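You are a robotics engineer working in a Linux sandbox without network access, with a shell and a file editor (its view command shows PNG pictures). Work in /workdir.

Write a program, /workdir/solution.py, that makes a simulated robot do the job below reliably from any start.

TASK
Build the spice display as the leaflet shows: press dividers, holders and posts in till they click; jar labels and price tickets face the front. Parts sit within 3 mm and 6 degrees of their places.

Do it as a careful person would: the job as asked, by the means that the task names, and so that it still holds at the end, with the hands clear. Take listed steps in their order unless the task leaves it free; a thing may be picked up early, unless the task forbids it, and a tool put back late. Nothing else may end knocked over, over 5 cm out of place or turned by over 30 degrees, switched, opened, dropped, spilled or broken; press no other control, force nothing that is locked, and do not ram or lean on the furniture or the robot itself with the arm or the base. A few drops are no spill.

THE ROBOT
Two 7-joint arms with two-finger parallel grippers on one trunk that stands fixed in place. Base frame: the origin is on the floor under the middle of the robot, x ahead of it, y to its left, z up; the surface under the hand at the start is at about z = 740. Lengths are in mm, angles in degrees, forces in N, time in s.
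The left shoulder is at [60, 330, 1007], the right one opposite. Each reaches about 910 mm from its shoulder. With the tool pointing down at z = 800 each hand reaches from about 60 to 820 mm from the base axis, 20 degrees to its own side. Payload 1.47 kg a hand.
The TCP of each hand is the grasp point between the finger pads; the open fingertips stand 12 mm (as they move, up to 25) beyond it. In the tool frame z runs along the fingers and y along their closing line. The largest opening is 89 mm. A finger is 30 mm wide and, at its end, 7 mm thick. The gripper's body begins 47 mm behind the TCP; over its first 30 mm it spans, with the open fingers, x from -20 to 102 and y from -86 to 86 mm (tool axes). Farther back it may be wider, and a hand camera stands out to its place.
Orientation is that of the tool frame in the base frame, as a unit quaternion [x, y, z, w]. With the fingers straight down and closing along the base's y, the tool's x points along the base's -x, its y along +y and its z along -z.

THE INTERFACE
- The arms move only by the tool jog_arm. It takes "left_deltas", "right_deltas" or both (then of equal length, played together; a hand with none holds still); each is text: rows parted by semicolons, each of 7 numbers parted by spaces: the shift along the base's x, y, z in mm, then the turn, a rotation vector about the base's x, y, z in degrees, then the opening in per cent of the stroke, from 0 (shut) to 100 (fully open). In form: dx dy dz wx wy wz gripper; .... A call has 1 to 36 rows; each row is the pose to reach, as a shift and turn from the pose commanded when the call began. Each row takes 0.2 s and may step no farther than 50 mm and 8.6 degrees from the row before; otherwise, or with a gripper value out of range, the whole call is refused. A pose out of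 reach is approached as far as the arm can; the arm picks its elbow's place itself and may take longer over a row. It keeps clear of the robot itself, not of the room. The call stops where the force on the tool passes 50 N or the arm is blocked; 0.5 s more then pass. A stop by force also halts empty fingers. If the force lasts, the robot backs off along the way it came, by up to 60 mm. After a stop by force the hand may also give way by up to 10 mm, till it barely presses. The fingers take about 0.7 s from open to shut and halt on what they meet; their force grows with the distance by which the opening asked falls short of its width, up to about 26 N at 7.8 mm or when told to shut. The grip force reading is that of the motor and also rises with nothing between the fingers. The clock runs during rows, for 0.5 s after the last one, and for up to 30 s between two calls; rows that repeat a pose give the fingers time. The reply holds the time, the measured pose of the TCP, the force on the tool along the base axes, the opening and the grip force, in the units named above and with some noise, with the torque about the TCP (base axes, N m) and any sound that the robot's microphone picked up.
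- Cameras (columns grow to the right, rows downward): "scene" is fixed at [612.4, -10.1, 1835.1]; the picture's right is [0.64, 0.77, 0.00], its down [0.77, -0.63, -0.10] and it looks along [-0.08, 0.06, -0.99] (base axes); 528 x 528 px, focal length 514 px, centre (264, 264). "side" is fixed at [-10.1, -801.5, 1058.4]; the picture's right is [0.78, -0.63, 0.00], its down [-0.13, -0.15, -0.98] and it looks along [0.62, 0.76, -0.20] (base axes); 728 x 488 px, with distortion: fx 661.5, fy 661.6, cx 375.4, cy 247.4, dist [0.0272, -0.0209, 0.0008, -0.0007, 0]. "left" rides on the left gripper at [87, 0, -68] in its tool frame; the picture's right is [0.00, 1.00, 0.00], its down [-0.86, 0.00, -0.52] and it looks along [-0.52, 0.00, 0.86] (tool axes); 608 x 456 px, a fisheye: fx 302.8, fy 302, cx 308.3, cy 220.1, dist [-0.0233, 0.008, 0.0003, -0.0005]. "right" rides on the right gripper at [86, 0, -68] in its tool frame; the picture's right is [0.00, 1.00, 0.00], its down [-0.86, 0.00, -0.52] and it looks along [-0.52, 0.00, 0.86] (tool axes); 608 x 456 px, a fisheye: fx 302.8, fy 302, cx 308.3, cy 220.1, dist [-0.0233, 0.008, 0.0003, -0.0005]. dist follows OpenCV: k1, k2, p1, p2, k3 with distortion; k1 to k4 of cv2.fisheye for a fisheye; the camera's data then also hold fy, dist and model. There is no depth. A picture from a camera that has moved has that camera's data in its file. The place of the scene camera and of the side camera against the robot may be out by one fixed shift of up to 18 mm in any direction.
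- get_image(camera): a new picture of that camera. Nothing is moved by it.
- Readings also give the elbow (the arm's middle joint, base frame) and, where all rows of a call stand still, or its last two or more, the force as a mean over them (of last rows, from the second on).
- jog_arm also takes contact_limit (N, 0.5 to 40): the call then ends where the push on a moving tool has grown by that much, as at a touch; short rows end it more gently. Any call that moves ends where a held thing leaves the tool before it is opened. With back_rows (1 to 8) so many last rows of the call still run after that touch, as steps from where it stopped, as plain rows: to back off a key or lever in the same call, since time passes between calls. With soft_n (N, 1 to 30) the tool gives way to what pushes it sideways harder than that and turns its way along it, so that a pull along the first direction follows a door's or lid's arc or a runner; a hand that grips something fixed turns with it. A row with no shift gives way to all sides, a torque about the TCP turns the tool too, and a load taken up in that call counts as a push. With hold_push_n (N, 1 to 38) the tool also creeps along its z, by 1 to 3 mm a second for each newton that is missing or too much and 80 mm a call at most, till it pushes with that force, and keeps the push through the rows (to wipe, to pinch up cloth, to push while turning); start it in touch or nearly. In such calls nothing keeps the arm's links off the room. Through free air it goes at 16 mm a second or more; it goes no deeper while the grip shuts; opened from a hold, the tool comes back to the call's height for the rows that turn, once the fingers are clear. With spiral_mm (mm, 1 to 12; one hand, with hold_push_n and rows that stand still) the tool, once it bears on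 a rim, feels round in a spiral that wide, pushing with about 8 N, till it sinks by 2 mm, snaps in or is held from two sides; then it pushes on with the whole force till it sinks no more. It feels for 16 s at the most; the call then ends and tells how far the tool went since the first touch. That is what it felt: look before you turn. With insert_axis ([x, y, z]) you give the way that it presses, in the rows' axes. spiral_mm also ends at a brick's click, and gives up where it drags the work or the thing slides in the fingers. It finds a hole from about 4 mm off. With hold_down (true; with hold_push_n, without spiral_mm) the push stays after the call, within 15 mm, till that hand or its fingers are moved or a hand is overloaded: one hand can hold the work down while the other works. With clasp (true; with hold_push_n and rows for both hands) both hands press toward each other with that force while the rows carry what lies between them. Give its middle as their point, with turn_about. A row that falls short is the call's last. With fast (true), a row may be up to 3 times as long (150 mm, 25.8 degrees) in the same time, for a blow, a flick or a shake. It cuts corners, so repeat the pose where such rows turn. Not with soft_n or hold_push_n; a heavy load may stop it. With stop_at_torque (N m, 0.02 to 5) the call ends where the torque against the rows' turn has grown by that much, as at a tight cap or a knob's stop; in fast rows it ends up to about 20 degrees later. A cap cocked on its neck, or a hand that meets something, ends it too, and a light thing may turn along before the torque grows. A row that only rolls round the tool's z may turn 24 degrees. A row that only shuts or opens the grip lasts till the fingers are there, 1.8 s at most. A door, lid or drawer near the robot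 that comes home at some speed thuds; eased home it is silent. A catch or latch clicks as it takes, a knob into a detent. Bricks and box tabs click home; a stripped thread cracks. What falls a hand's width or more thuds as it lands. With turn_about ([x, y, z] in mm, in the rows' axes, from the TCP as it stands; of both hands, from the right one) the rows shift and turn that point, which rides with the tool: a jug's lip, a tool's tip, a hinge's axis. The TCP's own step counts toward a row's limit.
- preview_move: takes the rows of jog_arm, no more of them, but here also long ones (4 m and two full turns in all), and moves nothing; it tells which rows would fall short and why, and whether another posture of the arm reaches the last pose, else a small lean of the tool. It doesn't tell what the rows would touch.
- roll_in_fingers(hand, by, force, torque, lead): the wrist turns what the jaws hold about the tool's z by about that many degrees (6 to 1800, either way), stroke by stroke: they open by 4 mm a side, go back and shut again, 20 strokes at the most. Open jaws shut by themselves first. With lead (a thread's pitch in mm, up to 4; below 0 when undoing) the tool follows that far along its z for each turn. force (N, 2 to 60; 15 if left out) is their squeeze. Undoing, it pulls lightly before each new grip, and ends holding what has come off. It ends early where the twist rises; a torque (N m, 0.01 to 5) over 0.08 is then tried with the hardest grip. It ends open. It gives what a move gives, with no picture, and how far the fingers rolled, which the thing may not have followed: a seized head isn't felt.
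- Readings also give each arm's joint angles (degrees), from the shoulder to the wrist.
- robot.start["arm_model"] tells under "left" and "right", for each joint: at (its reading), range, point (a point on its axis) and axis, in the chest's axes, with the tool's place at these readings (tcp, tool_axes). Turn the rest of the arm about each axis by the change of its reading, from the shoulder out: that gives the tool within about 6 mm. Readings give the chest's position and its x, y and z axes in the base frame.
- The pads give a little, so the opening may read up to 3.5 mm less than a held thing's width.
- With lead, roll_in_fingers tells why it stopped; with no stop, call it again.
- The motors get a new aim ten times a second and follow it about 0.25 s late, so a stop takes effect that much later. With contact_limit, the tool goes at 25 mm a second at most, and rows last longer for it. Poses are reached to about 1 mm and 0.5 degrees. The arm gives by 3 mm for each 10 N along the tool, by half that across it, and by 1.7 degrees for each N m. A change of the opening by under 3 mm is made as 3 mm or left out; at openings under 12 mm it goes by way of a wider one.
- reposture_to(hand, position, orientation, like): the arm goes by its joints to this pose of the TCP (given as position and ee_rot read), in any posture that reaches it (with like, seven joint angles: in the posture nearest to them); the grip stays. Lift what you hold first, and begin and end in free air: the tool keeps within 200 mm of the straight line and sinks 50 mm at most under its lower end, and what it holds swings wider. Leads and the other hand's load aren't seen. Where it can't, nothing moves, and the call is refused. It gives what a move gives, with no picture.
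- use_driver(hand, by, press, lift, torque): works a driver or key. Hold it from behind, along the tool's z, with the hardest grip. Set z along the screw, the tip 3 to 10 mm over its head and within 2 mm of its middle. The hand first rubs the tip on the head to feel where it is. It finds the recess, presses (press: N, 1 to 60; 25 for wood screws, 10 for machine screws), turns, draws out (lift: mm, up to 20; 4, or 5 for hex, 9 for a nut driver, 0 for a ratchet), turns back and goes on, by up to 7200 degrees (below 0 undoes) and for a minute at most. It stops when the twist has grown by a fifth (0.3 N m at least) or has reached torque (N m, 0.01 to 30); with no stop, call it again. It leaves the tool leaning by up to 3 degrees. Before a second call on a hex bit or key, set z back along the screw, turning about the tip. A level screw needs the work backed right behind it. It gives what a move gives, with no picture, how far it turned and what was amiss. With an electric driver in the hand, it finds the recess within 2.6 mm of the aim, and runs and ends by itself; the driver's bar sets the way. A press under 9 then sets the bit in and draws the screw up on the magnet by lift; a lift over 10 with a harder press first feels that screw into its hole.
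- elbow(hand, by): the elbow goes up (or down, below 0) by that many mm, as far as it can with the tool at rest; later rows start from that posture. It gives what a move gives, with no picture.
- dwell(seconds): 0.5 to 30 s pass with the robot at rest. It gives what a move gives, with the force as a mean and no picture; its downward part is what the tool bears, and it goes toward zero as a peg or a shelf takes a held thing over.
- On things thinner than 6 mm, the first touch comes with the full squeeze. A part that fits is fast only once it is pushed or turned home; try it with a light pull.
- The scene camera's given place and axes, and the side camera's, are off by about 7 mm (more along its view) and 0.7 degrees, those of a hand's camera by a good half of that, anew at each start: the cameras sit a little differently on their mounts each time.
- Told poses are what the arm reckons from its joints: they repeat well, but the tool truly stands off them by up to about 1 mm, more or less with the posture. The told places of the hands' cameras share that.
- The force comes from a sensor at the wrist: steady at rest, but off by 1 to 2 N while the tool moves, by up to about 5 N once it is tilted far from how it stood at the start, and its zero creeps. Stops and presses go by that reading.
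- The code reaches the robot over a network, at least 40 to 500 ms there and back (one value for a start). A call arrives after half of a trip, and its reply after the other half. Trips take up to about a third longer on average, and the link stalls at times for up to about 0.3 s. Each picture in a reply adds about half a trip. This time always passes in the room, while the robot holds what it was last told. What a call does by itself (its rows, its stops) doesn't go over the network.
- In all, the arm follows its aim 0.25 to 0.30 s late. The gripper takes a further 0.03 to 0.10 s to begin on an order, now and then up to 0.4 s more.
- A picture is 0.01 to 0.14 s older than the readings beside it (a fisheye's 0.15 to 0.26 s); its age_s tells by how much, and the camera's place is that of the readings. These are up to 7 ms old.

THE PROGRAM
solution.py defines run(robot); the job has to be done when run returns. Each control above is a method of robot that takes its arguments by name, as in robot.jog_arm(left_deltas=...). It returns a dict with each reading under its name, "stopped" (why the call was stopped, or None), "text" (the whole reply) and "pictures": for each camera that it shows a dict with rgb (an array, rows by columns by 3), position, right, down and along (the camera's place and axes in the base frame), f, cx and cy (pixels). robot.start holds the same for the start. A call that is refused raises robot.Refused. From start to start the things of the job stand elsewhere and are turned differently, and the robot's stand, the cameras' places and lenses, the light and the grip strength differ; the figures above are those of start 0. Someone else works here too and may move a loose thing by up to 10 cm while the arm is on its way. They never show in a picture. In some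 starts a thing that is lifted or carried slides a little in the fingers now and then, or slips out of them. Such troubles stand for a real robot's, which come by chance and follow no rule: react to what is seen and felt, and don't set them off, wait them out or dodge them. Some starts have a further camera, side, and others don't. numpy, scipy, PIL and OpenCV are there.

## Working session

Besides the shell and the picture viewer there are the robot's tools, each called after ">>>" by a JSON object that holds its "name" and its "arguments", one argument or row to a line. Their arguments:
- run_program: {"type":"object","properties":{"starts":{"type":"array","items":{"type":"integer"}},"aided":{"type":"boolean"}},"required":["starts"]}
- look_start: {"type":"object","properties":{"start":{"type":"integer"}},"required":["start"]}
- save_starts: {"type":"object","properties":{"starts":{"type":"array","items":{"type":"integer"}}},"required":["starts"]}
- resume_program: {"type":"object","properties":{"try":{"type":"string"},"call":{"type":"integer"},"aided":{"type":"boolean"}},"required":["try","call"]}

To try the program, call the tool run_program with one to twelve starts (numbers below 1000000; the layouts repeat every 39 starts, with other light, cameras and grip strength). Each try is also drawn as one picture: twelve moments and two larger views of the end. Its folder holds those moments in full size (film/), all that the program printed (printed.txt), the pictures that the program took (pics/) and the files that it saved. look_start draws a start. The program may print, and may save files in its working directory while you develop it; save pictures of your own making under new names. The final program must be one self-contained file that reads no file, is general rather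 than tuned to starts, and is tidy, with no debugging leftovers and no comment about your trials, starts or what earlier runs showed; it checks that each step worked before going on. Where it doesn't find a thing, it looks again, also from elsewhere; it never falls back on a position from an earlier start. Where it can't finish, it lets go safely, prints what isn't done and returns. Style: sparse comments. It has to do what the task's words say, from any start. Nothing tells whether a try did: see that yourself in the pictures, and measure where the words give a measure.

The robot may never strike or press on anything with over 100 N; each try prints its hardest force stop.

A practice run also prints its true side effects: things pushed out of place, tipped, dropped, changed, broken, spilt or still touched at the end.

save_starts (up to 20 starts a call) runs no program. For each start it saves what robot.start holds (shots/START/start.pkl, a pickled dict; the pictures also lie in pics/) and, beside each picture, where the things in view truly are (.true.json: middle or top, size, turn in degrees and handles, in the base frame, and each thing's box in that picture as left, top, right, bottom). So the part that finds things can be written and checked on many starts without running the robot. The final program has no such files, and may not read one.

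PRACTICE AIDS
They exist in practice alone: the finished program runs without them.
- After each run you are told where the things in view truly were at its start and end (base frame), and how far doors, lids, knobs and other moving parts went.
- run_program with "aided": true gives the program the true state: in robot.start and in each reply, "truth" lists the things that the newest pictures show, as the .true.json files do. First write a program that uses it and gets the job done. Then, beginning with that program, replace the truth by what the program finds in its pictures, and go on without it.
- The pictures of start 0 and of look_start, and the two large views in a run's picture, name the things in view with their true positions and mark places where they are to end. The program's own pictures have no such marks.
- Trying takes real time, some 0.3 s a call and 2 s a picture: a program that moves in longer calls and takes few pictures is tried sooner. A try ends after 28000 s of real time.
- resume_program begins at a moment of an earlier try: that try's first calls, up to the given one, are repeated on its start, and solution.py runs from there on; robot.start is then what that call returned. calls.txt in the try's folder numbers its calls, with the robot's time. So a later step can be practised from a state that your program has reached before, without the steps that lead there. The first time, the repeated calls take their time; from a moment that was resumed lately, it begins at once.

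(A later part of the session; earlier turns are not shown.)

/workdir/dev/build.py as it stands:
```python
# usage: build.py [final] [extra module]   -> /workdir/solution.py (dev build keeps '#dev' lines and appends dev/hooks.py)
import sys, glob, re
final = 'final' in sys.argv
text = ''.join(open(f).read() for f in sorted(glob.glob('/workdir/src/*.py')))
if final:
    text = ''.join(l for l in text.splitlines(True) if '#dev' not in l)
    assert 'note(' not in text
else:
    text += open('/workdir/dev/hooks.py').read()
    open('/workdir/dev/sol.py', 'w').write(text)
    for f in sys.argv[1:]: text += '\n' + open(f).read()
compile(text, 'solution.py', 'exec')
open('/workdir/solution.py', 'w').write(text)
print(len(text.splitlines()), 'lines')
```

```bash
cd /workdir; cat src/e_look.py src/d_plan.py
```

```text
# ---------------------------------------------------------------- keeping track of things

ZONE = Shape([box((-200, 170), 480, (-18, 140)), Prism([(0, 120), (0, 400), (330, 400), (330, 250)], -400, 400, axis=1)], 50)
MAT_SLOTS = {'divider': MAT_DIVIDERS, 'post': MAT_POSTS, 'holder': MAT_HOLDERS, 'ticket': MAT_TICKETS}
SURE = {'divider': .85, 'post': .85, 'holder': .85, 'ticket': .9, 'jar': .88, 'sign': .85}


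class Scene(Rig):
    """Finds the things on the table and keeps their poses up to date."""

    def __init__(self, robot):
        super().__init__(robot)
        self.base = self.lanes = None
        self.mats = {}
        self.parts = [Thing('jar', colour=c) for c in COLOURS for _ in JAR_ROWS] + [Thing('sign')]
        self.parts += [Thing(kind) for kind in PRESSED for _ in MAT_SLOTS[kind]] + [Thing('ticket', colour=c) for c in COLOURS]

    def known(self, but=None):
        return [t for t in self.things if t.pose is not None and t is not but and t.kind != 'zone']

    def nearest_arms(self, point, azimuth=180):
        """The free arms, by their nearness to that side of the point."""
        return sorted((arm for arm in self.arms if not arm.held), key=lambda arm: norm(arm.shoulder - point - 120 * heading(azimuth)))

    def overview(self):
        view = View(self.picture('scene'))
        view.blockers = [body for arm in self.arms for body in arm.bodies()]
        note('look', self, view)  #dev
        return view

    def find_base(self):
        """A view that shows the base's holes, and the base's rough pose."""
        for arm in self.arms:
            arm.park()
        looks = [self.overview] + [functools.partial(arm.watch, np.array([x, y * arm.outward, self.table]), [180], 70, 400)
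                                   for x, y in ((550, 0), (700, 100), (450, 250)) for arm in self.arms]
        for look in looks:
            if view := look():
                count, T = match_holes(view, self.table + TABLE_TO_BASE)
                if count > 8:
                    return view, T
        raise Trouble('the base was not found')

    def survey(self, twist):
        """Finds everything, and how the hand cameras sit; twist turns the ring of views."""
        self.things, self.mats, self.lanes = list(self.parts), {}, None
        for part in self.parts:
            part.pose = None
        first, T = self.find_base()
        self.base, zone = Thing('base', T), Thing('zone', pose(T[:3, 3]), shape=ZONE)
        self.things += [self.base, zone]
        first.white = plate_colour([first], T)
        rough = sorted(find_mats([first], self.base, self.table), key=lambda M: -M[1, 3])
        if len(rough) < 2:
            rough = [T @ flat(-20, y, TABLE_TO_MAT - TABLE_TO_BASE) for y in (300, -300)]
        plate, sides = [], []
        for arm, M in zip(self.arms, rough):
            own = np.degrees(np.arctan2(*(arm.shoulder - T[:3, 3])[1::-1]))
            plate.append([view for aim, azimuth, elevation, distance in (
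                ((0, 0, 0), own, 45, 290), ((-30, 40, 0), own - 80, 70, 250), ((0, -50, 0), own, 88, 230),
                ((-30, -40, 0), own + 80, 70, 250), ((-20, 50, 0), 180, 55, 250))
                if (view := arm.watch(moved(T, aim), [azimuth + twist], elevation, distance, 30, True))])
            sides.append([view for aim, azimuth, elevation, distance in (
                ((30, 0, 0), -90 * arm.outward, 65, 270), ((0, 0, 0), 180, 45, 300), ((0, 0, 0), 180, 75, 330),
                ((40, 60 * arm.outward, 0), 90 * arm.outward, 65, 270))
                if (view := arm.watch(moved(M, aim), [azimuth + twist], elevation, distance, fresh=True))])
            arm.park()
        self.base.pose, mounts, counts = calibrate(plate, T)
        if min(counts) < 3:
            raise Trouble('the hand cameras did not see the base well enough')
        self.table = self.base.pose[2, 3] - TABLE_TO_BASE
        for arm, mount, near, far in zip(self.arms, mounts, plate, sides):
            arm.mount, arm.white = mount, plate_colour(near, self.base.pose)
            for view in near + far:
                view.pose, view.white = view.anchor @ mount, arm.white
        first.pose = shifted(first.pose, (self.base.pose - T)[:3, 3])
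        self.lay_out(first, sum(plate, []), sides)
        self.things.remove(zone)

    def lay_out(self, first, plate, sides):
        """Finds the mats, the leaflet and the parts in the survey's views."""
        mats = find_mats([first] + sum(sides, []), self.base, self.table)
        if len(mats) < 2:
            raise Trouble('the two mats were not found')
        views = {id(M): max(sides, key=lambda side: -norm(side[0].eye - M[:3, 3])) for M in mats}
        warmth = lambda M: sum(level_map(seen := views[id(M)], [likeness(v, c) for v in seen], M[:3, 3] + 84 * Z, 130, 5)[0].sum()
                               for c in ('red', 'yellow'))
        for kind, M in zip(('parts mat', 'jar mat'), sorted(mats, key=warmth)):
            mat = self.mats[kind] = Thing(kind, M)
            mat.views = views[id(M)]
            mat.pose = fit(mat, mat.views, self.known(), (6, 6, 0, 0, 0, 2))[0]
            self.things.append(mat)
        leaflet, met = find_leaflet([first] + plate[::2], self.known(), self.base, self.table)
        self.things.append(leaflet)
        self.lanes = lane_colours(leaflet, plate, self.known(leaflet))
        for azimuth, arm in itertools.product((0, 25), self.arms):
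            if not self.lanes and (view := arm.watch(moved(leaflet.pose, (20, -105, 40)), [yaw_of(leaflet.pose) + 180 + azimuth], 40, 280)):
                leaflet.pose = find_leaflet([first, view], self.known(leaflet), self.base, self.table)[0].pose
                self.lanes = lane_colours(leaflet, [view], self.known(leaflet))
        if not self.lanes:
            raise Trouble("the leaflet's plan could not be read")
        for part in self.parts:
            mat = self.mats['jar mat' if part.colour else 'parts mat']
            part.last, others = mat.pose[:3, 3], self.known()
            for slot in MAT_SLOTS.get(part.kind, ()):
                if all(norm(t.pose[:3, 3] - moved(mat.pose, slot)) > 10 for t in others if t in self.parts):
                    seen = Sighting(Blotch(part, mat.views, others), others, mat.pose @ pose(slot), (1, 1, .3, .3, .3, 1))
                    if seen.worth > (.75 if part.colour else .5) and (not part.colour or seen.share > 0):
                        part.pose, part.views = seen.pose, list(mat.views)
                        break
            if part.pose is None:
                self.spot(part, mat.views, part.last, 320)
        for part in self.parts:
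            if part.pose is None:
                self.hunt(part)
        note('layout', *[f'\n{t} {ps(t.pose)}' for t in self.things])  #dev

    def spot(self, part, views, centre, reach):
        return self.accept(part, views, search(part, views, self.known(part), self.table, centre, reach))

    def accept(self, part, views, found, leeway=0.0):
        note('best', part, found and found.pose, found and found.worth, [view.id for view in views])  #dev
        if not found or found.worth < SURE[part.kind] - leeway:
            return False
        part.pose, part.views = found.pose, list(views)
        self.read_print(part)
        note('found', part, part.pose, found.worth)  #dev
        return True

    def surround(self, centre, distance, elevation=55):
        """Views of a place from above and from three sides."""
        def looks(azimuth, rise):
            arms = self.nearest_arms(centre, azimuth)
            for arm in arms:
                yield arm.watch(centre, [azimuth], rise, distance, fresh=True)
            for arm in arms:
                if not (arm.other.held or arm.other.parked()) and arm.other.go_home():
                    yield arm.watch(centre, [azimuth], rise, distance, fresh=True)

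        views, twist = [], RNG.uniform(-20, 20)
        for azimuth, rise in ((180, 85), (130, elevation), (-130, elevation), (0, 65)):
            views += itertools.islice(filter(None, looks(azimuth + twist, rise)), 1)
        return self.anchor(views) if views and norm(centre - self.base.centre) < 170 else views

    def hunt(self, part):
        """Looks for a lost part from several sides, near where it last was and then farther off."""
        places = [part.last] + [t.pose[:3, 3] + (0, y, 0) for t in (*self.mats.values(), self.base) for y in (110, -110)]
        for centre in sorted(places, key=lambda place: norm(place - part.last)):
            for distance, reach, leeway in ((270, 220, 0), (200, 50, .15)):
                centre = np.r_[centre[:2], self.table + 30]
                views = self.surround(centre, distance)
                found = len(views) > 1 and search(part, views, self.known(part), self.table, centre, reach)
                if self.accept(part, views, found, leeway):
                    return self.review(views, part)
                if not found or found.worth < SURE[part.kind] - .35:
                    break
                centre = moved(found.pose, part.shape.centre)
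                part.hints = [found.pose] + part.hints[-3:]
        raise Trouble(f'the {part} was not found')

    def in_holder(self, part):
        return abs(part.pose[2, 0]) < .4 and any(t.kind == 'holder' and t.placed and apart(part, t) < 1 for t in self.known(part))

    def read_print(self, part):
        """Turns the part's pose to match its label or print, and tells whether that is beyond doubt."""
        others = self.known(part)
        if part.kind == 'jar':
            part.pose, margin = facing_label(part, part.pose, part.views, others)
        elif part.kind == 'ticket' and self.in_holder(part):
            # The holder hides the print, but a ticket only gets into it the way round that it was held.
            part.pose = min(same_outline(part, part.pose), key=lambda T: norm(rotvec(T @ inv(self.base.pose))))
            return True
        elif part.kind in ('ticket', 'sign'):
            part.pose, margin = upright_print(part, part.pose, part.views, others)
        else:
            return True
        note('print', part, part.pose, margin, [view.id for view in part.views])  #dev
        return margin > CLEAR

    def study(self, part):
        """Takes further looks till the part's label or print is beyond doubt."""
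        for i in range(4):
            if self.read_print(part):
                return
            lying = abs(part.pose[2, 2]) < .7
            normal = heading(180 + (LABEL * (-1) ** i if part.kind == 'jar' else 180 * (i % 2)))
            points = normal * (part.shape.hi[0] + 3) + np.linspace(.3, .6, 4)[:, None] * part.shape.hi * Z
            azimuth = np.degrees(np.arctan2(*(part.pose[:3, :3] @ normal)[1::-1]))
            for arm in self.nearest_arms(part.centre)[:1]:
                view = (arm.watch(part.centre, [azimuth], 75, 200, 90, True) if lying
                        else arm.watch(part.centre, [azimuth], 42, 200, 45, True, part, points))
                if view and not self.confirm(part, view, i > 0):
                    self.hunt(part)

    def confirm(self, part, view, lenient=False):
        """Corrects a resting part's pose by a new view, or finds where it has been moved; failing that, the part is lost.

        With lenient it is enough that the view does not speak against the pose.
        """
        others, spread = self.known(part), (2, 2, .3, .3, .3, 2.5)
        blotch = Blotch(part, [view], others)
        seen = Sighting(blotch, others, part.pose, spread)
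        if seen.worth > SURE[part.kind] - (.3 if part.kind in PRESSED else .2) and norm(moved(seen.pose, part.shape.centre) - part.centre) < 4:
            part.views = part.views + [view]
            part.pose = Sighting(Blotch(part, part.views[-4:], others), others, seen.pose, spread).pose
        elif not (lenient and blotch.share(part.pose) > -.1 or self.spot(part, [view], part.centre, 130)):
            part.lose()
        return part.pose is not None

    def review(self, views, but=None):
        """Looks again for the loose parts that these views do not show where they were."""
        for part in self.parts:
            if part.pose is None or part is but or part.placed and part.kind in PRESSED or any(part is arm.held for arm in self.arms):
                continue
            near = [view for view in views if norm(view.eye - part.centre) < 330 and view.inside(view.project(part.centre), 25)]
            if near and part.kind != 'post' and Blotch(part, near, self.known(part)).share(part.pose) < -.1:
                note('gone', part, part.pose)  #dev
                part.last, before = part.centre, (part.pose, part.views)
                if self.spot(part, near, part.last, 130) and norm(part.centre - part.last) < 7:
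                    part.pose, part.views = before
                part.placed &= part.pose is before[0]

    def anchor(self, views):
        """Follows the base, which lies loose, then shifts each camera till the base falls where its picture shows it."""
        base, others = self.base, self.known(self.base)
        riders = [t for t in self.parts if t.placed and t.kind in ('divider', 'post')]
        for spread in ((1, 1, 0, 0, 0, .5), (4, 4, 0, 0, 0, 2.5), (12, 12, 0, 0, 0, 6)):
            T, met, length = fit(base, views, others, spread, riders=riders)
            if met > .5 and length > 100:
                for part in self.parts:
                    if part.placed:
                        part.pose = T @ inv(base.pose) @ part.pose
                base.pose = T
                break
        note('base', base.pose, met, length)  #dev
        for view in views:
            T, met, length = fit(base, [view], others, (.6, .6, .6, 0, 0, 0), riders=riders)
            if met > .45 and length > 100:
                view.sag = (base.pose - T)[:3, 3]
                view.pose = shifted(view.pose, view.sag)
        return views


# ---------------------------------------------------------------- grasps

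# For each part: the closing line, the width along it, the thin way of the part where it lies on its side,
# and points for the pads, each with how far the fingertips go past it and a cost.
PINCHES = {
    'divider': [(Y, 5, None, [((0, 0, 30), 10, 0), ((0, 0, 30), 4, 2), ((32, 0, 26), 10, 2), ((-32, 0, 26), 10, 2)]),
                (Z, 40, Y, [((x, 0, 20), 1.5, 4 + abs(x) / 13) for x in (0, 13, -13)])],
    'post': [pinch for a in range(0, 180, 30) for pinch in (
        (heading(a), 13, None, [((0, 0, 98), 12, 0), ((0, 0, 112), 4.5, 3.7), ((0, 0, 6), 4.5, 3.8)]),
        (heading(a), 13, heading(a + 90), [((0, 0, z), 4.5, 2 + abs(z - 60) / 30) for z in (60, 90, 30)]))],
    'holder': [(X, 9, None, [((0, 0, 13), 8, 0), ((0, 0, 16), 5, .4)]), (X, 11.4, None, [((0, y, 10), 2, 8) for y in (-19, 19)]),
               (Y, 52, X, [((0, 0, z), 4, 3 + abs(z - 10) / 6) for z in (10, 17, 3, 24, -4)])],
    'ticket': [(X, 2, None, [((0, 0, 31), 6, 0), ((0, 0, 33), 3, .5), ((0, 0, 5), 6, 4)]
                + [((0, y, z), 4, 4) for y in (-17, 17) for z in (5, 20)]),
               (Y, 44, X, [((0, 0, z), -1, 6 + abs(z - 16) / 5) for z in (18, 12, 24, 6, 30)])],
    'jar': [(heading(a), 46, None, [((0, 0, 76), 9, 0), ((0, 0, 79), 4.5, 1), ((0, 0, 36), 10, 3)]) for a in range(0, 180, 15)]
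           + [(heading(a), 46, None, [(s * heading(a + 90) + 76 * Z, 9, .5) for s in (8, -8)]) for a in (45, 135)],
    'sign': [(X, 12, None, [((0, y, 42), 12, abs(y) / 30) for y in (0, 45, -45)]),
             (Z, 55, X, [((0, y, 27.5), 6, 3 + abs(y) / 45) for y in (0, 45, -45)] + [((0, 0, 27.5), -1, 7)])],
}
TURNS = {'divider': (0, 180), 'holder': (0, 180), 'sign': (0, 180), 'post': range(0, 360, 30)}
HOVER = 30


def apart(a, b, within=12.0):
    return min(a.distance(moved(b.pose, b.shape.points), within), b.distance(moved(a.pose, a.shape.points), within))


def hand_at(T, gap):
    return Thing('hand', T, shape=gripper(round(gap)))


def backed(T, distance):
    return shifted(T, -distance * T[:3, 2])


class Grasp:
    """A way to hold a part: the pose of the tool in the part's frame."""

    def __init__(self, kind, tcp, width, cost=0.0):
        self.kind, self.tcp, self.width, self.cost = kind, tcp, width, cost
        self.by_edges = kind in ('ticket', 'divider') and width > 30

    def possible(self):
        """Whether the pads bear on the part, and nothing else of the hand does."""
        skin, tip = SHAPES[self.kind].skin, fingertip(self.width)
        x, y, z = moved(inv(self.tcp), skin[:, :3]).T
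        bearing = skin[(abs(x) < 15) & (abs(y) > self.width / 2 - 1.5) & (z < tip) & (z > tip - 42), 6].sum()
        return (self.by_edges or bearing > 40) and apart(hand_at(self.tcp, self.width + 2), Thing(self.kind, np.eye(4))) > .3

    def distrust(self):
        """Makes this grasp and those much like it a later choice."""
        for other in grasps(self.kind):
            other.cost += 3 * (norm((other.tcp - self.tcp)[:3, 3]) < 8 and angle(other.tcp[:3, 2], self.tcp[:3, 2]) < 10)


@functools.cache
def grasps(kind):
    found = []
    for axis, width, thin, points in PINCHES[kind]:
        for (point, past, cost), degrees, s in itertools.product(points, range(0, 360, 15), (1, -1)):
            approach = turn(axis, degrees) @ (X if axis[2] else -Z)
            R = np.c_[np.cross(s * axis, approach), s * axis, approach]
            # Upright fingers tend to ride over a card that lies flat.
            rides = kind == 'ticket' and thin is not None and abs(approach @ thin) > .99
            found.append(Grasp(kind, pose(point + approach * (past - fingertip(width)), R), width, cost + 8 * rides))
            if thin is not None and .7 < abs(approach @ thin) < .99:
                # A leaning hand takes a lying part with the corners of its fingers.
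                down = thin * np.sign(approach @ thin)
                corner = R @ (16 * np.sign(R[:, 0] @ down), 0, fingertip(width))
                found.append(Grasp(kind, pose(point + past * down - corner, R), width, cost + 1))
    return found


class Stance:
    """An arm holding a part, by a grasp, where the part rests or is to rest."""

    def __init__(self, arm, grasp, where, placing):
        self.arm, self.grasp, self.where, self.placing = arm, grasp, where, placing
        self.tcp = where @ grasp.tcp
        self.tilt = angle(self.tcp[:3, 2], -Z)
        self.way = unit(Z - self.tcp[:3, 1] * self.tcp[2, 1])
        facing = np.arctan2(-self.tcp[0, 1], self.tcp[1, 1]) - np.arctan2(*(self.tcp[:3, 3] - arm.shoulder)[1::-1])
        self.twist = wrap(np.degrees(facing) - 180)
        stretch = max(norm(self.tcp[:3, 3] - 247 * self.tcp[:3, 2] - arm.shoulder) - 660, 0)
        self.cost = (grasp.cost / 2 + (self.tilt / (22 if placing else 32)) ** 2 + (self.twist / 170) ** 4 + (stretch / 55) ** 2
                     + (not placing) * max(-arm.outward * self.tcp[1, 3], 0) / 100)
        self.gap = self.extra = None

    def hover(self):
        """The tool's pose with the fingertips above the part's top."""
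        top = moved(self.where, SHAPES[self.grasp.kind].corners)[:, 2].max()
        return shifted(self.tcp, self.way * (top + HOVER - moved(self.tcp, gripper(round(self.gap)).corners)[:, 2].min()))

    def judge(self, obstacles):
        """Picks the opening to come or leave with, and returns the further cost of tight room; inf if it can't be done."""
        if self.extra is None:
            self.extra = self.tightness(obstacles)
        return self.extra

    def tightness(self, obstacles):
        arm, width = self.arm, self.grasp.width
        if norm(self.tcp[:3, 3] - 247 * self.tcp[:3, 2] - arm.shoulder) > 725 or not self.grasp.possible:
            return np.inf
        near = [t for t in obstacles if norm(t.centre - self.tcp[:3, 3]) < t.shape.radius + 260]
        if (least := self.spare(self.tcp, width + 1, near)) < 0:
            return np.inf
        for h in (0, 90):
            if (q := arm.posture(shifted(self.tcp, h * self.way))) is None or arm.link_room(q, obstacles) < AMPLE:
                return np.inf
        for cost, more in enumerate((16, 11, 7, 4) if self.placing else (8, 5) if self.grasp.by_edges else (26, 18, 12, 8, 5)):
            self.gap = min(max(width + more, 13), 88)
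            if min(self.spare(shifted(self.tcp, h * self.way), self.gap, near) for h in (0, 12, 30, 55, 85)) >= min(more / 8, 2):
                return (.15 if self.placing else .35) * cost + .1 * max(5 - least, 0)
        return np.inf

    def spare(self, T, gap, obstacles):
        """Room beyond the least that the fingers need, and that the rest of the hand needs."""
        hand = hand_at(T, gap)
        points, fingers = moved(T, hand.shape.points), hand.shape.points[:, 2] > fingertip(gap) - 43
        floors = [t for t in obstacles if t.kind in FLOORS]
        if self.arm.rig.room(points[fingers], floors, 2) < (-1.5 if self.grasp.by_edges else 1.2):
            return -1.0
        spare = self.arm.rig.room(points[~fingers], obstacles, 11) - 5
        for thing in obstacles:
            if thing not in floors and norm(thing.centre - T[:3, 3]) < thing.shape.radius + 90 and spare >= 0:
                spare = min(spare, apart(hand, thing) - 1)
        return spare


def cheapest(options, obstacles, count=1):
    """Of (cost, stances) options, those few that cost least once their stances are judged."""
    best = []
    for cost, stances in sorted(options, key=lambda option: option[0]):
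        if len(best) >= count and cost >= best[count - 1][0]:
            break
        for stance in sorted(stances, key=lambda s: s.extra is None):
            if (cost := cost + stance.judge(obstacles)) == np.inf:
                break
        else:
            best = sorted(best + [(cost, stances)], key=lambda option: option[0])
    return best[:count]


def meeting(give, take, obstacles):
    """A pose in free air at which the part can pass from one grasp to the other, with its cost; None if there is none."""
    a, b = give.grasp.tcp, take.grasp.tcp
    if not 25 < angle(a[:3, 2], b[:3, 2]) < 140:
        return None
    room = min(apart(hand_at(backed(U, d), one.grasp.width + 16), hand_at(V, two.grasp.width), 15)
               for U, V, one, two in ((b, a, take, give), (a, b, give, take)) for d in (0, 20, 45))
    if room < 4:
        return None
    down, across = unit(a[:3, 2] + b[:3, 2]), unit(a[:3, 2] - b[:3, 2])
    middle = give.arm.rig.base.pose[:3, 3] * (1, 0, 1)
    level = Rotation.align_vectors([-Z, unit(take.arm.shoulder - give.arm.shoulder)], [down, across])[0].as_matrix()
    choices = itertools.product((0, 25, -25, 50, -50), (0, 20, -20), (-105, -50, 10), (90, 140, 190, 240))
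    for spin, lean, x, z in sorted(choices, key=lambda c: abs(c[0]) / 25 + abs(c[1]) / 20 + c[2] / 60 + c[3] / 70)[:60]:
        R = turn(Z, spin) @ turn(X, lean) @ level
        M = pose(middle + (x, 0, z) - R @ (a + b)[:3, 3] / 2, R)
        poses = [(s.arm, backed(M @ s.grasp.tcp, d)) for s in (give, take) for d in (0, 55)]
        if all(arm.rig.room(moved(T, gripper(60).points), obstacles, 25) >= 25 and arm.posture(T) is not None for arm, T in poses):
            return M, (15 - room) / 8 + (abs(spin) + abs(lean)) / 60
    return None


class Plan:
    """How a part gets to its goal: taken up by one stance, set down by another, between hands at meet if they differ."""

    def __init__(self, cost, pick, place, meet=None):
        self.cost, self.pick, self.place, self.meet = cost, pick, place, meet


def plan(arms, part, goals, obstacles, holding=None):
    """The best plan to bring the part to one of the goals, or None. holding: the stance of an arm that has it already."""
    goals = [goal @ flat(0, 0, 0, yaw) for goal in goals for yaw in TURNS.get(part.kind, (0,))]
    places_by = lambda arm, grasp: [s for goal in goals if goal[2, :3] @ grasp.tcp[:3, 2] < -.62 for s in [Stance(arm, grasp, goal, True)]]
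    if holding:
        picks = [holding]
    elif any(apart(Thing(part.kind, shifted(part.pose, h * Z)), t) < min(apart(part, t), 0) - 1
             for h in (10, 25, 45) for t in obstacles if t.kind in PINCHES and not t.placed):
        return None
    else:
        picks = [Stance(arm, grasp, part.pose, False) for grasp in grasps(part.kind) for arm in arms
                 if part.pose[2, :3] @ grasp.tcp[:3, 2] < -.48 and abs(part.pose[2, :3] @ grasp.tcp[:3, 1]) < .5]
    direct = cheapest([(pick.cost + place.cost + abs(pick.twist - place.twist) / 200, (pick, place))
                       for pick in picks for place in places_by(pick.arm, pick.grasp)], obstacles)
    plans = [Plan(cost, *stances) for cost, stances in direct]
    for arm in arms:
        if plans and min(p.cost for p in plans) < 6:
            break
        gives = cheapest([(s.cost, (s,)) for s in picks if s.arm is arm], obstacles, 24)
        takes = gives and cheapest([(s.cost, (s,)) for grasp in grasps(part.kind) for s in places_by(arm.other, grasp)], obstacles, 24)
        for cost, give, take in sorted(((a + b + 4, give, take) for a, (give,) in gives for b, (take,) in takes), key=lambda o: o[0]):
            if plans and cost >= min(p.cost for p in plans) - .5:
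                break
            if met := meeting(give, take, obstacles):
                plans.append(Plan(cost + met[1], give, take, met[0]))
    return min(plans, key=lambda p: p.cost, default=None)
```

```bash
cd /workdir; sleep 560; cat /tmp/j1.txt; echo ----; cat /tmp/j2.txt
```

```text
0 [568  10] T723 cpu49
1 [618  60] T713 cpu36
2 [668 -40] T779 cpu89 holder 2 74s ASIDE-sign 15/28/29; front green jar 56s ASIDE-jar 35/38/33;
3 [618  60] T808 cpu55
4 [518  60] T769 cpu82 holder 3 67s ASIDE-sign 15/38/29;
5 [618  10] T750 cpu65
6 [568 160] T756 cpu64
7 [568  60] T726 cpu77 holder 3 61s ASIDE-sign 0/28/24;
8 [518 110] T737 cpu68 holder 1 34s 60/28/29;
9 [618 160] T744 cpu55
10 [618  60] T768 cpu64 holder 3 102s ASIDE-sign 0/38/29;
----
20 [568  10] T716 cpu43
21 [568 110] T715 cpu42
22 [518  10] T676 cpu41
23 [568  10] T743 cpu46
24 [568  10] T714 cpu39
25 [618 -40] T772 cpu59
26 [468 -90] T688 cpu63
27 [518 160] T732 cpu73 holder 1 42s 60/28/29;
28 [618  10] T773 cpu62
29 [568  10] T726 cpu59
30 [568  10] T761 cpu56
31 [518 160] T790 cpu47
32 [618 110] T748 cpu68
```

```bash
cd /workdir; for i in $(seq 1 57); do if pgrep -f t_job.py >/dev/null; then sleep 10; fi; done; tail -n +12 /tmp/j1.txt; echo ----; tail -n +14 /tmp/j2.txt
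```

```text
11 [618 160] T712 cpu75
12 [568 -40] T714 cpu56
13 [618  60] T693 cpu54
14 [618  60] T737 cpu62
15 [618  60] T711 cpu53
16 [568  10] T710 cpu53
17 [568  10] T694 cpu45
18 [568 -40] T739 cpu76 holder 1 62s ASIDE-sign 15/38/29;
19 [618  60] T705 cpu54
----
33 [618  60] T754 cpu68
34 [568 110] T688 cpu56
35 [618 110] T748 cpu60 sign 67s ASIDE-sign 15/38/29;
36 [618 110] T777 cpu78 holder 3 68s ASIDE-sign 15/38/29;
37 [518  60] T739 cpu57
38 [568 110] T655 cpu41
```

```bash
cd /workdir; python3 dev/build.py; free -m
```

```text
2402 lines
               total        used        free      shared  buff/cache   available
Mem:            3984         411        3367          13         477        3573
Swap:              0           0           0
```

>>> {"name": "run_program", "arguments": {
  "starts": [84,105,107,108,110,111,112,113,114,116]
}}

```text
start 84: the program ran to its end; ended at 1401 s after 542 calls; force stops 0; side effects: none; picture: runs/031_start84/film.png
truly, at the start (base frame, mm): header sign middle [614.0, -140.0, 779.0], turned -90.0 degrees; red price ticket middle [448.0, 380.0, 770.0], turned -90.0 degrees; chilli flake jar middle [648.0, 460.0, 794.0], turned -76.0 degrees; chilli flake jar middle [548.0, 540.0, 794.0], turned -112.0 degrees; yellow price ticket middle [448.0, 540.0, 770.0], turned -90.0 degrees; five spice jar middle [648.0, 380.0, 794.0], turned -82.0 degrees; five spice jar middle [548.0, 460.0, 794.0], turned -65.0 degrees; green price ticket middle [448.0, 460.0, 770.0], turned -90.0 degrees; green pepper jar middle [648.0, 540.0, 794.0], turned -100.0 degrees; green pepper jar middle [548.0, 380.0, 794.0], turned -107.0 degrees; lane divider middle [468.0, -62.0, 768.0], turned -90.0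 degrees; lane divider middle [468.0, -114.0, 768.0], turned -90.0 degrees; lane divider middle [468.0, -166.0, 768.0], turned -90.0 degrees; lane divider middle [468.0, -218.0, 768.0], turned -90.0 degrees; ticket holder middle [563.0, -58.0, 758.0], turned -90.0 degrees; ticket holder middle [563.0, -140.0, 758.0], turned -90.0 degrees
truly, at the end (base frame, mm): header sign middle [636.0, 160.0, 901.0], turned -90.0 degrees; red price ticket middle [499.0, 219.0, 780.0], turned -90.0 degrees; chilli flake jar middle [589.0, 218.0, 800.0], turned -90.0 degrees; chilli flake jar middle [537.0, 218.0, 800.0], turned -90.0 degrees; yellow price ticket middle [499.0, 160.0, 780.0], turned -90.0 degrees; five spice jar middle [537.0, 161.0, 800.0], turned -90.0 degrees; five spice jar middle [589.0, 160.0, 800.0], turned -90.0 degrees; green price ticket middle [498.0, 102.0, 780.0], turned -90.0 degrees; green pepper jar middle [589.0, 102.0, 800.0], turned -89.0 degrees; green pepper jar middle [538.0, 102.0, 800.0], turned -90.0 degrees; lane divider middle [560.0, 247.0, 774.0], turned -90.0 degrees; lane divider middle [560.0, 189.0, 774.0], turned -90.0 degrees; lane divider middle [560.0, 131.0, 774.0], turned -90.0 degrees; lane divider middle [560.0, 73.0, 774.0], turned -90.0 degrees; ticket holder middle [498.0, 218.0, 764.0], turned -90.0 degrees; ticket holder middle [498.0, 161.0, 764.0], turned -90.0 degrees
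The display is built.

start 105: the program ran to its end; ended at 1261 s after 470 calls; force stops 0; side effects: none; picture: runs/031_start105/film.png
truly, at the start (base frame, mm): header sign middle [573.0, -183.0, 779.0], turned 100.0 degrees; red price ticket middle [398.0, 380.0, 770.0], turned -90.0 degrees; chilli flake jar middle [598.0, 460.0, 794.0], turned -76.0 degrees; chilli flake jar middle [498.0, 540.0, 794.0], turned -112.0 degrees; yellow price ticket middle [398.0, 540.0, 770.0], turned -90.0 degrees; five spice jar middle [598.0, 380.0, 794.0], turned -82.0 degrees; five spice jar middle [498.0, 460.0, 794.0], turned -65.0 degrees; green price ticket middle [398.0, 460.0, 770.0], turned -90.0 degrees; green pepper jar middle [598.0, 540.0, 794.0], turned -100.0 degrees; green pepper jar middle [498.0, 380.0, 794.0], turned -107.0 degrees; lane divider middle [418.0, -62.0, 768.0], turned -90.0 degrees; lane divider middle [418.0, -114.0, 768.0], turned -90.0 degrees; lane divider middle [418.0, -166.0, 768.0], turned -90.0 degrees; lane divider middle [418.0, -218.0, 768.0], turned -90.0 degrees; ticket holder middle [513.0, -58.0, 758.0], turned -90.0 degrees; ticket holder middle [513.0, -140.0, 758.0], turned -90.0 degrees
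truly, at the end (base frame, mm): header sign middle [586.0, 160.0, 901.0], turned 90.0 degrees; red price ticket middle [448.0, 218.0, 780.0], turned -90.0 degrees; chilli flake jar middle [539.0, 218.0, 800.0], turned -90.0 degrees; chilli flake jar middle [487.0, 218.0, 800.0], turned -90.0 degrees; yellow price ticket middle [449.0, 160.0, 780.0], turned -90.0 degrees; five spice jar middle [487.0, 160.0, 800.0], turned -90.0 degrees; five spice jar middle [539.0, 160.0, 800.0], turned -91.0 degrees; green price ticket middle [449.0, 103.0, 780.0], turned -90.0 degrees; green pepper jar middle [487.0, 102.0, 800.0], turned -90.0 degrees; green pepper jar middle [540.0, 103.0, 800.0], turned -90.0 degrees; lane divider middle [510.0, 247.0, 774.0], turned -90.0 degrees; lane divider middle [510.0, 189.0, 774.0], turned -90.0 degrees; lane divider middle [510.0, 131.0, 774.0], turned -90.0 degrees; lane divider middle [510.0, 73.0, 774.0], turned -90.0 degrees; ticket holder middle [448.0, 219.0, 764.0], turned -90.0 degrees; ticket holder middle [448.0, 103.0, 764.0], turned -90.0 degrees
The display is built.

start 107: the program ran to its end; ended at 1267 s after 449 calls; force stops 0; side effects: none; picture: runs/031_start107/film.png
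truly, at the start (base frame, mm): header sign middle [614.0, -290.0, 779.0], turned -90.0 degrees; red price ticket middle [448.0, 230.0, 770.0], turned -90.0 degrees; chilli flake jar middle [648.0, 310.0, 794.0], turned -76.0 degrees; chilli flake jar middle [548.0, 390.0, 794.0], turned -112.0 degrees; yellow price ticket middle [448.0, 390.0, 770.0], turned -90.0 degrees; five spice jar middle [648.0, 230.0, 794.0], turned -82.0 degrees; five spice jar middle [548.0, 310.0, 794.0], turned -65.0 degrees; green price ticket middle [448.0, 310.0, 770.0], turned -90.0 degrees; green pepper jar middle [648.0, 390.0, 794.0], turned -100.0 degrees; green pepper jar middle [548.0, 230.0, 794.0], turned -107.0 degrees; lane divider middle [468.0, -212.0, 768.0], turned -90.0 degrees; lane divider middle [468.0, -264.0, 768.0], turned -90.0 degrees; lane divider middle [468.0, -316.0, 768.0], turned -90.0 degrees; lane divider middle [468.0, -368.0, 768.0], turned -90.0 degrees; ticket holder middle [563.0, -208.0, 758.0], turned -90.0 degrees; ticket holder middle [563.0, -290.0, 758.0], turned -90.0 degrees
truly, at the end (base frame, mm): header sign middle [636.0, 11.0, 901.0], turned -90.0 degrees; red price ticket middle [499.0, 68.0, 780.0], turned -90.0 degrees; chilli flake jar middle [589.0, 68.0, 800.0], turned -90.0 degrees; chilli flake jar middle [537.0, 68.0, 800.0], turned -90.0 degrees; yellow price ticket middle [499.0, 10.0, 780.0], turned -91.0 degrees; five spice jar middle [537.0, 10.0, 800.0], turned -90.0 degrees; five spice jar middle [589.0, 10.0, 800.0], turned -91.0 degrees; green price ticket middle [498.0, -48.0, 780.0], turned -90.0 degrees; green pepper jar middle [537.0, -48.0, 800.0], turned -90.0 degrees; green pepper jar middle [590.0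, -47.0, 800.0], turned -91.0 degrees; lane divider middle [560.0, 97.0, 774.0], turned -90.0 degrees; lane divider middle [560.0, 39.0, 774.0], turned -90.0 degrees; lane divider middle [560.0, -19.0, 774.0], turned -90.0 degrees; lane divider middle [560.0, -77.0, 774.0], turned -90.0 degrees; ticket holder middle [499.0, 10.0, 764.0], turned -90.0 degrees; ticket holder middle [498.0, 69.0, 764.0], turned -90.0 degrees
The display is built.

start 108: the program ran to its end; ended at 1529 s after 598 calls; force stops 0; side effects: none; picture: runs/031_start108/film.png
truly, at the start (base frame, mm): header sign middle [614.0, -290.0, 779.0], turned -90.0 degrees; red price ticket middle [445.0, 227.0, 770.0], turned -88.0 degrees; chilli flake jar middle [641.0, 315.0, 794.0], turned -74.0 degrees; chilli flake jar middle [538.0, 391.0, 794.0], turned -110.0 degrees; yellow price ticket middle [438.0, 387.0, 770.0], turned -88.0 degrees; five spice jar middle [645.0, 235.0, 794.0], turned -80.0 degrees; five spice jar middle [541.0, 311.0, 794.0], turned -63.0 degrees; green price ticket middle [441.0, 307.0, 770.0], turned -88.0 degrees; green pepper jar middle [649.0, 402.0, 794.0], turned 173.0 degrees; green pepper jar middle [545.0, 231.0, 794.0], turned -105.0 degrees; lane divider middle [468.0, -212.0, 768.0], turned -90.0 degrees; lane divider middle [468.0, -264.0, 768.0], turned -90.0 degrees; lane divider middle [468.0, -316.0, 768.0], turned -90.0 degrees; lane divider middle [468.0, -368.0, 768.0], turned -90.0 degrees; ticket holder middle [563.0, -208.0, 758.0], turned -90.0 degrees; ticket holder middle [588.0, -434.0, 746.0], turned -3.0 degrees
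truly, at the end (base frame, mm): header sign middle [636.0, 11.0, 901.0], turned -90.0 degrees; red price ticket middle [498.0, 68.0, 780.0], turned -90.0 degrees; chilli flake jar middle [589.0, 69.0, 800.0], turned -90.0 degrees; chilli flake jar middle [537.0, 69.0, 800.0], turned -90.0 degrees; yellow price ticket middle [499.0, 10.0, 780.0], turned -90.0 degrees; five spice jar middle [537.0, 10.0, 800.0], turned -89.0 degrees; five spice jar middle [589.0, 11.0, 800.0], turned -90.0 degrees; green price ticket middle [499.0, -48.0, 780.0], turned -90.0 degrees; green pepper jar middle [537.0, -48.0, 800.0], turned -90.0 degrees; green pepper jar middle [589.0, -48.0, 800.0], turned -91.0 degrees; lane divider middle [560.0, 97.0, 774.0], turned -90.0 degrees; lane divider middle [560.0, 39.0, 774.0], turned -90.0 degrees; lane divider middle [560.0, -19.0, 774.0], turned -90.0 degrees; lane divider middle [560.0, -77.0, 774.0], turned -90.0 degrees; ticket holder middle [498.0, 68.0, 764.0], turned -90.0 degrees; ticket holder middle [498.0, -48.0, 764.0], turned 90.0 degrees
The display is built.

start 110: the program ran to its end; ended at 1294 s after 464 calls; force stops 0; side effects: none; picture: runs/031_start110/film.png
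truly, at the start (base frame, mm): header sign middle [664.0, -190.0, 779.0], turned -90.0 degrees; red price ticket middle [498.0, 330.0, 770.0], turned -90.0 degrees; chilli flake jar middle [698.0, 410.0, 794.0], turned -76.0 degrees; chilli flake jar middle [598.0, 490.0, 794.0], turned -112.0 degrees; yellow price ticket middle [498.0, 490.0, 770.0], turned -90.0 degrees; five spice jar middle [698.0, 330.0, 794.0], turned -82.0 degrees; five spice jar middle [598.0, 410.0, 794.0], turned -65.0 degrees; green price ticket middle [498.0, 410.0, 770.0], turned -90.0 degrees; green pepper jar middle [698.0, 490.0, 794.0], turned -100.0 degrees; green pepper jar middle [598.0, 330.0, 794.0], turned -107.0 degrees; lane divider middle [518.0, -112.0, 768.0], turned -90.0 degrees; lane divider middle [518.0, -164.0, 768.0], turned -90.0 degrees; lane divider middle [518.0, -216.0, 768.0], turned -90.0 degrees; lane divider middle [518.0, -268.0, 768.0], turned -90.0 degrees; ticket holder middle [613.0, -108.0, 758.0], turned -90.0 degrees; ticket holder middle [613.0, -190.0, 758.0], turned -90.0 degrees
truly, at the end (base frame, mm): header sign middle [686.0, 111.0, 901.0], turned -89.0 degrees; red price ticket middle [548.0, 168.0, 780.0], turned -90.0 degrees; chilli flake jar middle [639.0, 168.0, 800.0], turned -90.0 degrees; chilli flake jar middle [587.0, 169.0, 800.0], turned -90.0 degrees; yellow price ticket middle [549.0, 110.0, 780.0], turned -90.0 degrees; five spice jar middle [588.0, 110.0, 800.0], turned -90.0 degrees; five spice jar middle [639.0, 110.0, 800.0], turned -90.0 degrees; green price ticket middle [549.0, 52.0, 780.0], turned -90.0 degrees; green pepper jar middle [588.0, 52.0, 800.0], turned -90.0 degrees; green pepper jar middle [639.0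, 53.0, 800.0], turned -90.0 degrees; lane divider middle [610.0, 197.0, 774.0], turned -90.0 degrees; lane divider middle [610.0, 139.0, 774.0], turned -90.0 degrees; lane divider middle [610.0, 81.0, 774.0], turned -90.0 degrees; lane divider middle [610.0, 23.0, 774.0], turned -90.0 degrees; ticket holder middle [548.0, 111.0, 764.0], turned -90.0 degrees; ticket holder middle [548.0, 169.0, 764.0], turned -90.0 degrees
The display is built.

start 111: the program ran to its end; ended at 1278 s after 474 calls; force stops 0; side effects: none; picture: runs/031_start111/film.png
truly, at the start (base frame, mm): header sign middle [703.0, -237.0, 779.0], turned -163.0 degrees; red price ticket middle [498.0, 280.0, 770.0], turned -90.0 degrees; chilli flake jar middle [698.0, 360.0, 794.0], turned -76.0 degrees; chilli flake jar middle [598.0, 440.0, 794.0], turned -112.0 degrees; yellow price ticket middle [498.0, 440.0, 770.0], turned -90.0 degrees; five spice jar middle [698.0, 280.0, 794.0], turned -82.0 degrees; five spice jar middle [598.0, 360.0, 794.0], turned -65.0 degrees; green price ticket middle [498.0, 360.0, 770.0], turned -90.0 degrees; green pepper jar middle [698.0, 440.0, 794.0], turned -100.0 degrees; green pepper jar middle [598.0, 280.0, 794.0], turned -107.0 degrees; lane divider middle [518.0, -162.0, 768.0], turned -90.0 degrees; lane divider middle [518.0, -214.0, 768.0], turned -90.0 degrees; lane divider middle [518.0, -266.0, 768.0], turned -90.0 degrees; lane divider middle [518.0, -318.0, 768.0], turned -90.0 degrees; ticket holder middle [613.0, -158.0, 758.0], turned -90.0 degrees; ticket holder middle [695.0, -389.0, 746.0], turned 166.0 degrees
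truly, at the end (base frame, mm): header sign middle [686.0, 60.0, 901.0], turned 90.0 degrees; red price ticket middle [549.0, 118.0, 780.0], turned -90.0 degrees; chilli flake jar middle [639.0, 118.0, 800.0], turned -90.0 degrees; chilli flake jar middle [587.0, 118.0, 800.0], turned -91.0 degrees; yellow price ticket middle [548.0, 60.0, 780.0], turned -90.0 degrees; five spice jar middle [587.0, 60.0, 800.0], turned -91.0 degrees; five spice jar middle [639.0, 60.0, 800.0], turned -91.0 degrees; green price ticket middle [548.0, 3.0, 780.0], turned -90.0 degrees; green pepper jar middle [587.0, 2.0, 800.0], turned -90.0 degrees; green pepper jar middle [640.0, 2.0, 800.0], turned -91.0 degrees; lane divider middle [610.0, 147.0, 774.0], turned -90.0 degrees; lane divider middle [610.0, 89.0, 774.0], turned -90.0 degrees; lane divider middle [610.0, 31.0, 774.0], turned -90.0 degrees; lane divider middle [610.0, -27.0, 774.0], turned -90.0 degrees; ticket holder middle [548.0, 119.0, 764.0], turned -90.0 degrees; ticket holder middle [548.0, 2.0, 764.0], turned 90.0 degrees
The display is built.

start 112: the program ran to its end; ended at 1145 s after 456 calls; force stops 0; side effects: none; picture: runs/031_start112/film.png
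truly, at the start (base frame, mm): header sign middle [624.0, -260.0, 779.0], turned 88.0 degrees; red price ticket middle [448.0, 330.0, 770.0], turned -90.0 degrees; chilli flake jar middle [648.0, 410.0, 794.0], turned -76.0 degrees; chilli flake jar middle [548.0, 490.0, 794.0], turned -112.0 degrees; yellow price ticket middle [448.0, 490.0, 770.0], turned -90.0 degrees; five spice jar middle [648.0, 330.0, 794.0], turned -82.0 degrees; five spice jar middle [548.0, 410.0, 794.0], turned -65.0 degrees; green price ticket middle [448.0, 410.0, 770.0], turned -90.0 degrees; green pepper jar middle [648.0, 490.0, 794.0], turned -100.0 degrees; green pepper jar middle [548.0, 330.0, 794.0], turned -107.0 degrees; lane divider middle [468.0, -112.0, 768.0], turned -90.0 degrees; lane divider middle [468.0, -164.0, 768.0], turned -90.0 degrees; lane divider middle [468.0, -216.0, 768.0], turned -90.0 degrees; lane divider middle [468.0, -268.0, 768.0], turned -90.0 degrees; ticket holder middle [563.0, -108.0, 758.0], turned -90.0 degrees; ticket holder middle [563.0, -190.0, 758.0], turned -90.0 degrees
truly, at the end (base frame, mm): header sign middle [637.0, 110.0, 901.0], turned 90.0 degrees; red price ticket middle [498.0, 168.0, 780.0], turned -90.0 degrees; chilli flake jar middle [590.0, 168.0, 800.0], turned -91.0 degrees; chilli flake jar middle [537.0, 168.0, 800.0], turned -89.0 degrees; yellow price ticket middle [498.0, 110.0, 780.0], turned -90.0 degrees; five spice jar middle [537.0, 110.0, 800.0], turned -90.0 degrees; five spice jar middle [589.0, 110.0, 800.0], turned -91.0 degrees; green price ticket middle [499.0, 52.0, 780.0], turned -90.0 degrees; green pepper jar middle [537.0, 52.0, 800.0], turned -90.0 degrees; green pepper jar middle [589.0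, 53.0, 800.0], turned -90.0 degrees; lane divider middle [560.0, 197.0, 774.0], turned -90.0 degrees; lane divider middle [560.0, 139.0, 774.0], turned -90.0 degrees; lane divider middle [560.0, 81.0, 774.0], turned -90.0 degrees; lane divider middle [560.0, 23.0, 774.0], turned -90.0 degrees; ticket holder middle [498.0, 169.0, 764.0], turned -90.0 degrees; ticket holder middle [498.0, 110.0, 764.0], turned -90.0 degrees
The display is built.

start 113: the program ran to its end; ended at 1169 s after 460 calls; force stops 0; side effects: none; picture: runs/031_start113/film.png
truly, at the start (base frame, mm): header sign middle [669.0, -336.0, 767.0], turned 176.0 degrees; red price ticket middle [498.0, 330.0, 770.0], turned -90.0 degrees; chilli flake jar middle [698.0, 410.0, 794.0], turned -76.0 degrees; chilli flake jar middle [598.0, 490.0, 794.0], turned -112.0 degrees; yellow price ticket middle [498.0, 490.0, 770.0], turned -90.0 degrees; five spice jar middle [698.0, 330.0, 794.0], turned -82.0 degrees; five spice jar middle [598.0, 410.0, 794.0], turned -65.0 degrees; green price ticket middle [498.0, 410.0, 770.0], turned -90.0 degrees; green pepper jar middle [698.0, 490.0, 794.0], turned -100.0 degrees; green pepper jar middle [598.0, 330.0, 794.0], turned -107.0 degrees; lane divider middle [518.0, -112.0, 768.0], turned -90.0 degrees; lane divider middle [518.0, -164.0, 768.0], turned -90.0 degrees; lane divider middle [518.0, -216.0, 768.0], turned -90.0 degrees; lane divider middle [518.0, -268.0, 768.0], turned -90.0 degrees; ticket holder middle [613.0, -108.0, 758.0], turned -90.0 degrees; ticket holder middle [613.0, -190.0, 758.0], turned -90.0 degrees
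truly, at the end (base frame, mm): header sign middle [686.0, 109.0, 901.0], turned -90.0 degrees; red price ticket middle [548.0, 167.0, 780.0], turned -90.0 degrees; chilli flake jar middle [640.0, 166.0, 800.0], turned -91.0 degrees; chilli flake jar middle [587.0, 168.0, 800.0], turned -91.0 degrees; yellow price ticket middle [548.0, 110.0, 780.0], turned -90.0 degrees; five spice jar middle [587.0, 109.0, 800.0], turned -90.0 degrees; five spice jar middle [639.0, 110.0, 800.0], turned -90.0 degrees; green price ticket middle [548.0, 52.0, 780.0], turned -90.0 degrees; green pepper jar middle [639.0, 52.0, 800.0], turned -90.0 degrees; green pepper jar middle [587.0, 51.0, 800.0], turned -90.0 degrees; lane divider middle [610.0, 197.0, 774.0], turned -90.0 degrees; lane divider middle [610.0, 139.0, 774.0], turned -90.0 degrees; lane divider middle [610.0, 81.0, 774.0], turned -90.0 degrees; lane divider middle [610.0, 23.0, 774.0], turned -90.0 degrees; ticket holder middle [548.0, 167.0, 764.0], turned -90.0 degrees; ticket holder middle [548.0, 110.0, 764.0], turned -90.0 degrees
The display is built.

start 114: the program ran to its end; ended at 1225 s after 475 calls; force stops 0; side effects: none; picture: runs/031_start114/film.png
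truly, at the start (base frame, mm): header sign middle [714.0, -145.0, 779.0], turned -162.0 degrees; red price ticket middle [498.0, 330.0, 770.0], turned -90.0 degrees; chilli flake jar middle [698.0, 410.0, 794.0], turned -76.0 degrees; chilli flake jar middle [598.0, 490.0, 794.0], turned -112.0 degrees; yellow price ticket middle [498.0, 490.0, 770.0], turned -90.0 degrees; five spice jar middle [698.0, 330.0, 794.0], turned -82.0 degrees; five spice jar middle [598.0, 410.0, 794.0], turned -65.0 degrees; green price ticket middle [498.0, 410.0, 770.0], turned -90.0 degrees; green pepper jar middle [698.0, 490.0, 794.0], turned -100.0 degrees; green pepper jar middle [598.0, 330.0, 794.0], turned -107.0 degrees; lane divider middle [504.0, -130.0, 768.0], turned -78.0 degrees; lane divider middle [514.0, -181.0, 768.0], turned -78.0 degrees; lane divider middle [525.0, -232.0, 768.0], turned -78.0 degrees; lane divider middle [536.0, -283.0, 768.0], turned -78.0 degrees; ticket holder middle [596.0, -107.0, 758.0], turned -78.0 degrees; ticket holder middle [613.0, -187.0, 758.0], turned -78.0 degrees
truly, at the end (base frame, mm): header sign middle [686.0, 110.0, 901.0], turned -90.0 degrees; red price ticket middle [549.0, 169.0, 780.0], turned -90.0 degrees; chilli flake jar middle [639.0, 168.0, 800.0], turned -90.0 degrees; chilli flake jar middle [588.0, 168.0, 800.0], turned -90.0 degrees; yellow price ticket middle [549.0, 111.0, 780.0], turned -90.0 degrees; five spice jar middle [588.0, 110.0, 800.0], turned -90.0 degrees; five spice jar middle [639.0, 110.0, 800.0], turned -90.0 degrees; green price ticket middle [549.0, 52.0, 780.0], turned -90.0 degrees; green pepper jar middle [587.0, 52.0, 800.0], turned -90.0 degrees; green pepper jar middle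 [639.0, 53.0, 800.0], turned -90.0 degrees; lane divider middle [610.0, 197.0, 774.0], turned -90.0 degrees; lane divider middle [610.0, 81.0, 774.0], turned -90.0 degrees; lane divider middle [610.0, 23.0, 774.0], turned -90.0 degrees; lane divider middle [610.0, 139.0, 774.0], turned 90.0 degrees; ticket holder middle [548.0, 169.0, 764.0], turned -90.0 degrees; ticket holder middle [548.0, 53.0, 764.0], turned -90.0 degrees
The display is built.

start 116: the program ran to its end; ended at 1275 s after 443 calls; force stops 0; side effects: none; picture: runs/031_start116/film.png
truly, at the start (base frame, mm): header sign middle [606.0, -326.0, 767.0], turned -170.0 degrees; red price ticket middle [448.0, 330.0, 770.0], turned -90.0 degrees; chilli flake jar middle [648.0, 410.0, 794.0], turned -76.0 degrees; chilli flake jar middle [548.0, 490.0, 794.0], turned -112.0 degrees; yellow price ticket middle [448.0, 490.0, 770.0], turned -90.0 degrees; five spice jar middle [648.0, 330.0, 794.0], turned -82.0 degrees; five spice jar middle [548.0, 410.0, 794.0], turned -65.0 degrees; green price ticket middle [448.0, 410.0, 770.0], turned -90.0 degrees; green pepper jar middle [666.0, 509.0, 794.0], turned 156.0 degrees; green pepper jar middle [548.0, 330.0, 794.0], turned -107.0 degrees; lane divider middle [463.0, -118.0, 768.0], turned -86.0 degrees; lane divider middle [467.0, -170.0, 768.0], turned -86.0 degrees; lane divider middle [471.0, -222.0, 768.0], turned -86.0 degrees; lane divider middle [474.0, -274.0, 768.0], turned -86.0 degrees; ticket holder middle [557.0, -108.0, 758.0], turned -86.0 degrees; ticket holder middle [563.0, -189.0, 758.0], turned -86.0 degrees
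truly, at the end (base frame, mm): header sign middle [636.0, 110.0, 901.0], turned -90.0 degrees; red price ticket middle [499.0, 168.0, 780.0], turned -90.0 degrees; chilli flake jar middle [590.0, 168.0, 800.0], turned -90.0 degrees; chilli flake jar middle [537.0, 169.0, 800.0], turned -90.0 degrees; yellow price ticket middle [499.0, 110.0, 780.0], turned -91.0 degrees; five spice jar middle [537.0, 110.0, 800.0], turned -90.0 degrees; five spice jar middle [589.0, 110.0, 800.0], turned -89.0 degrees; green price ticket middle [498.0, 52.0, 780.0], turned -90.0 degrees; green pepper jar middle [537.0, 52.0, 800.0], turned -90.0 degrees; green pepper jar middle [590.0, 53.0, 800.0], turned -90.0 degrees; lane divider middle [560.0, 197.0, 774.0], turned -90.0 degrees; lane divider middle [560.0, 139.0, 774.0], turned -90.0 degrees; lane divider middle [560.0, 81.0, 774.0], turned -90.0 degrees; lane divider middle [560.0, 23.0, 774.0], turned -90.0 degrees; ticket holder middle [498.0, 169.0, 764.0], turned -90.0 degrees; ticket holder middle [498.0, 110.0, 764.0], turned -90.0 degrees
The display is built.
```

```bash
cd /workdir; cp -r src /tmp/src_031; python3 dev/res.py 031 2>&1 | cut -c1-260 | head -70
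```

```text
(no output)
```

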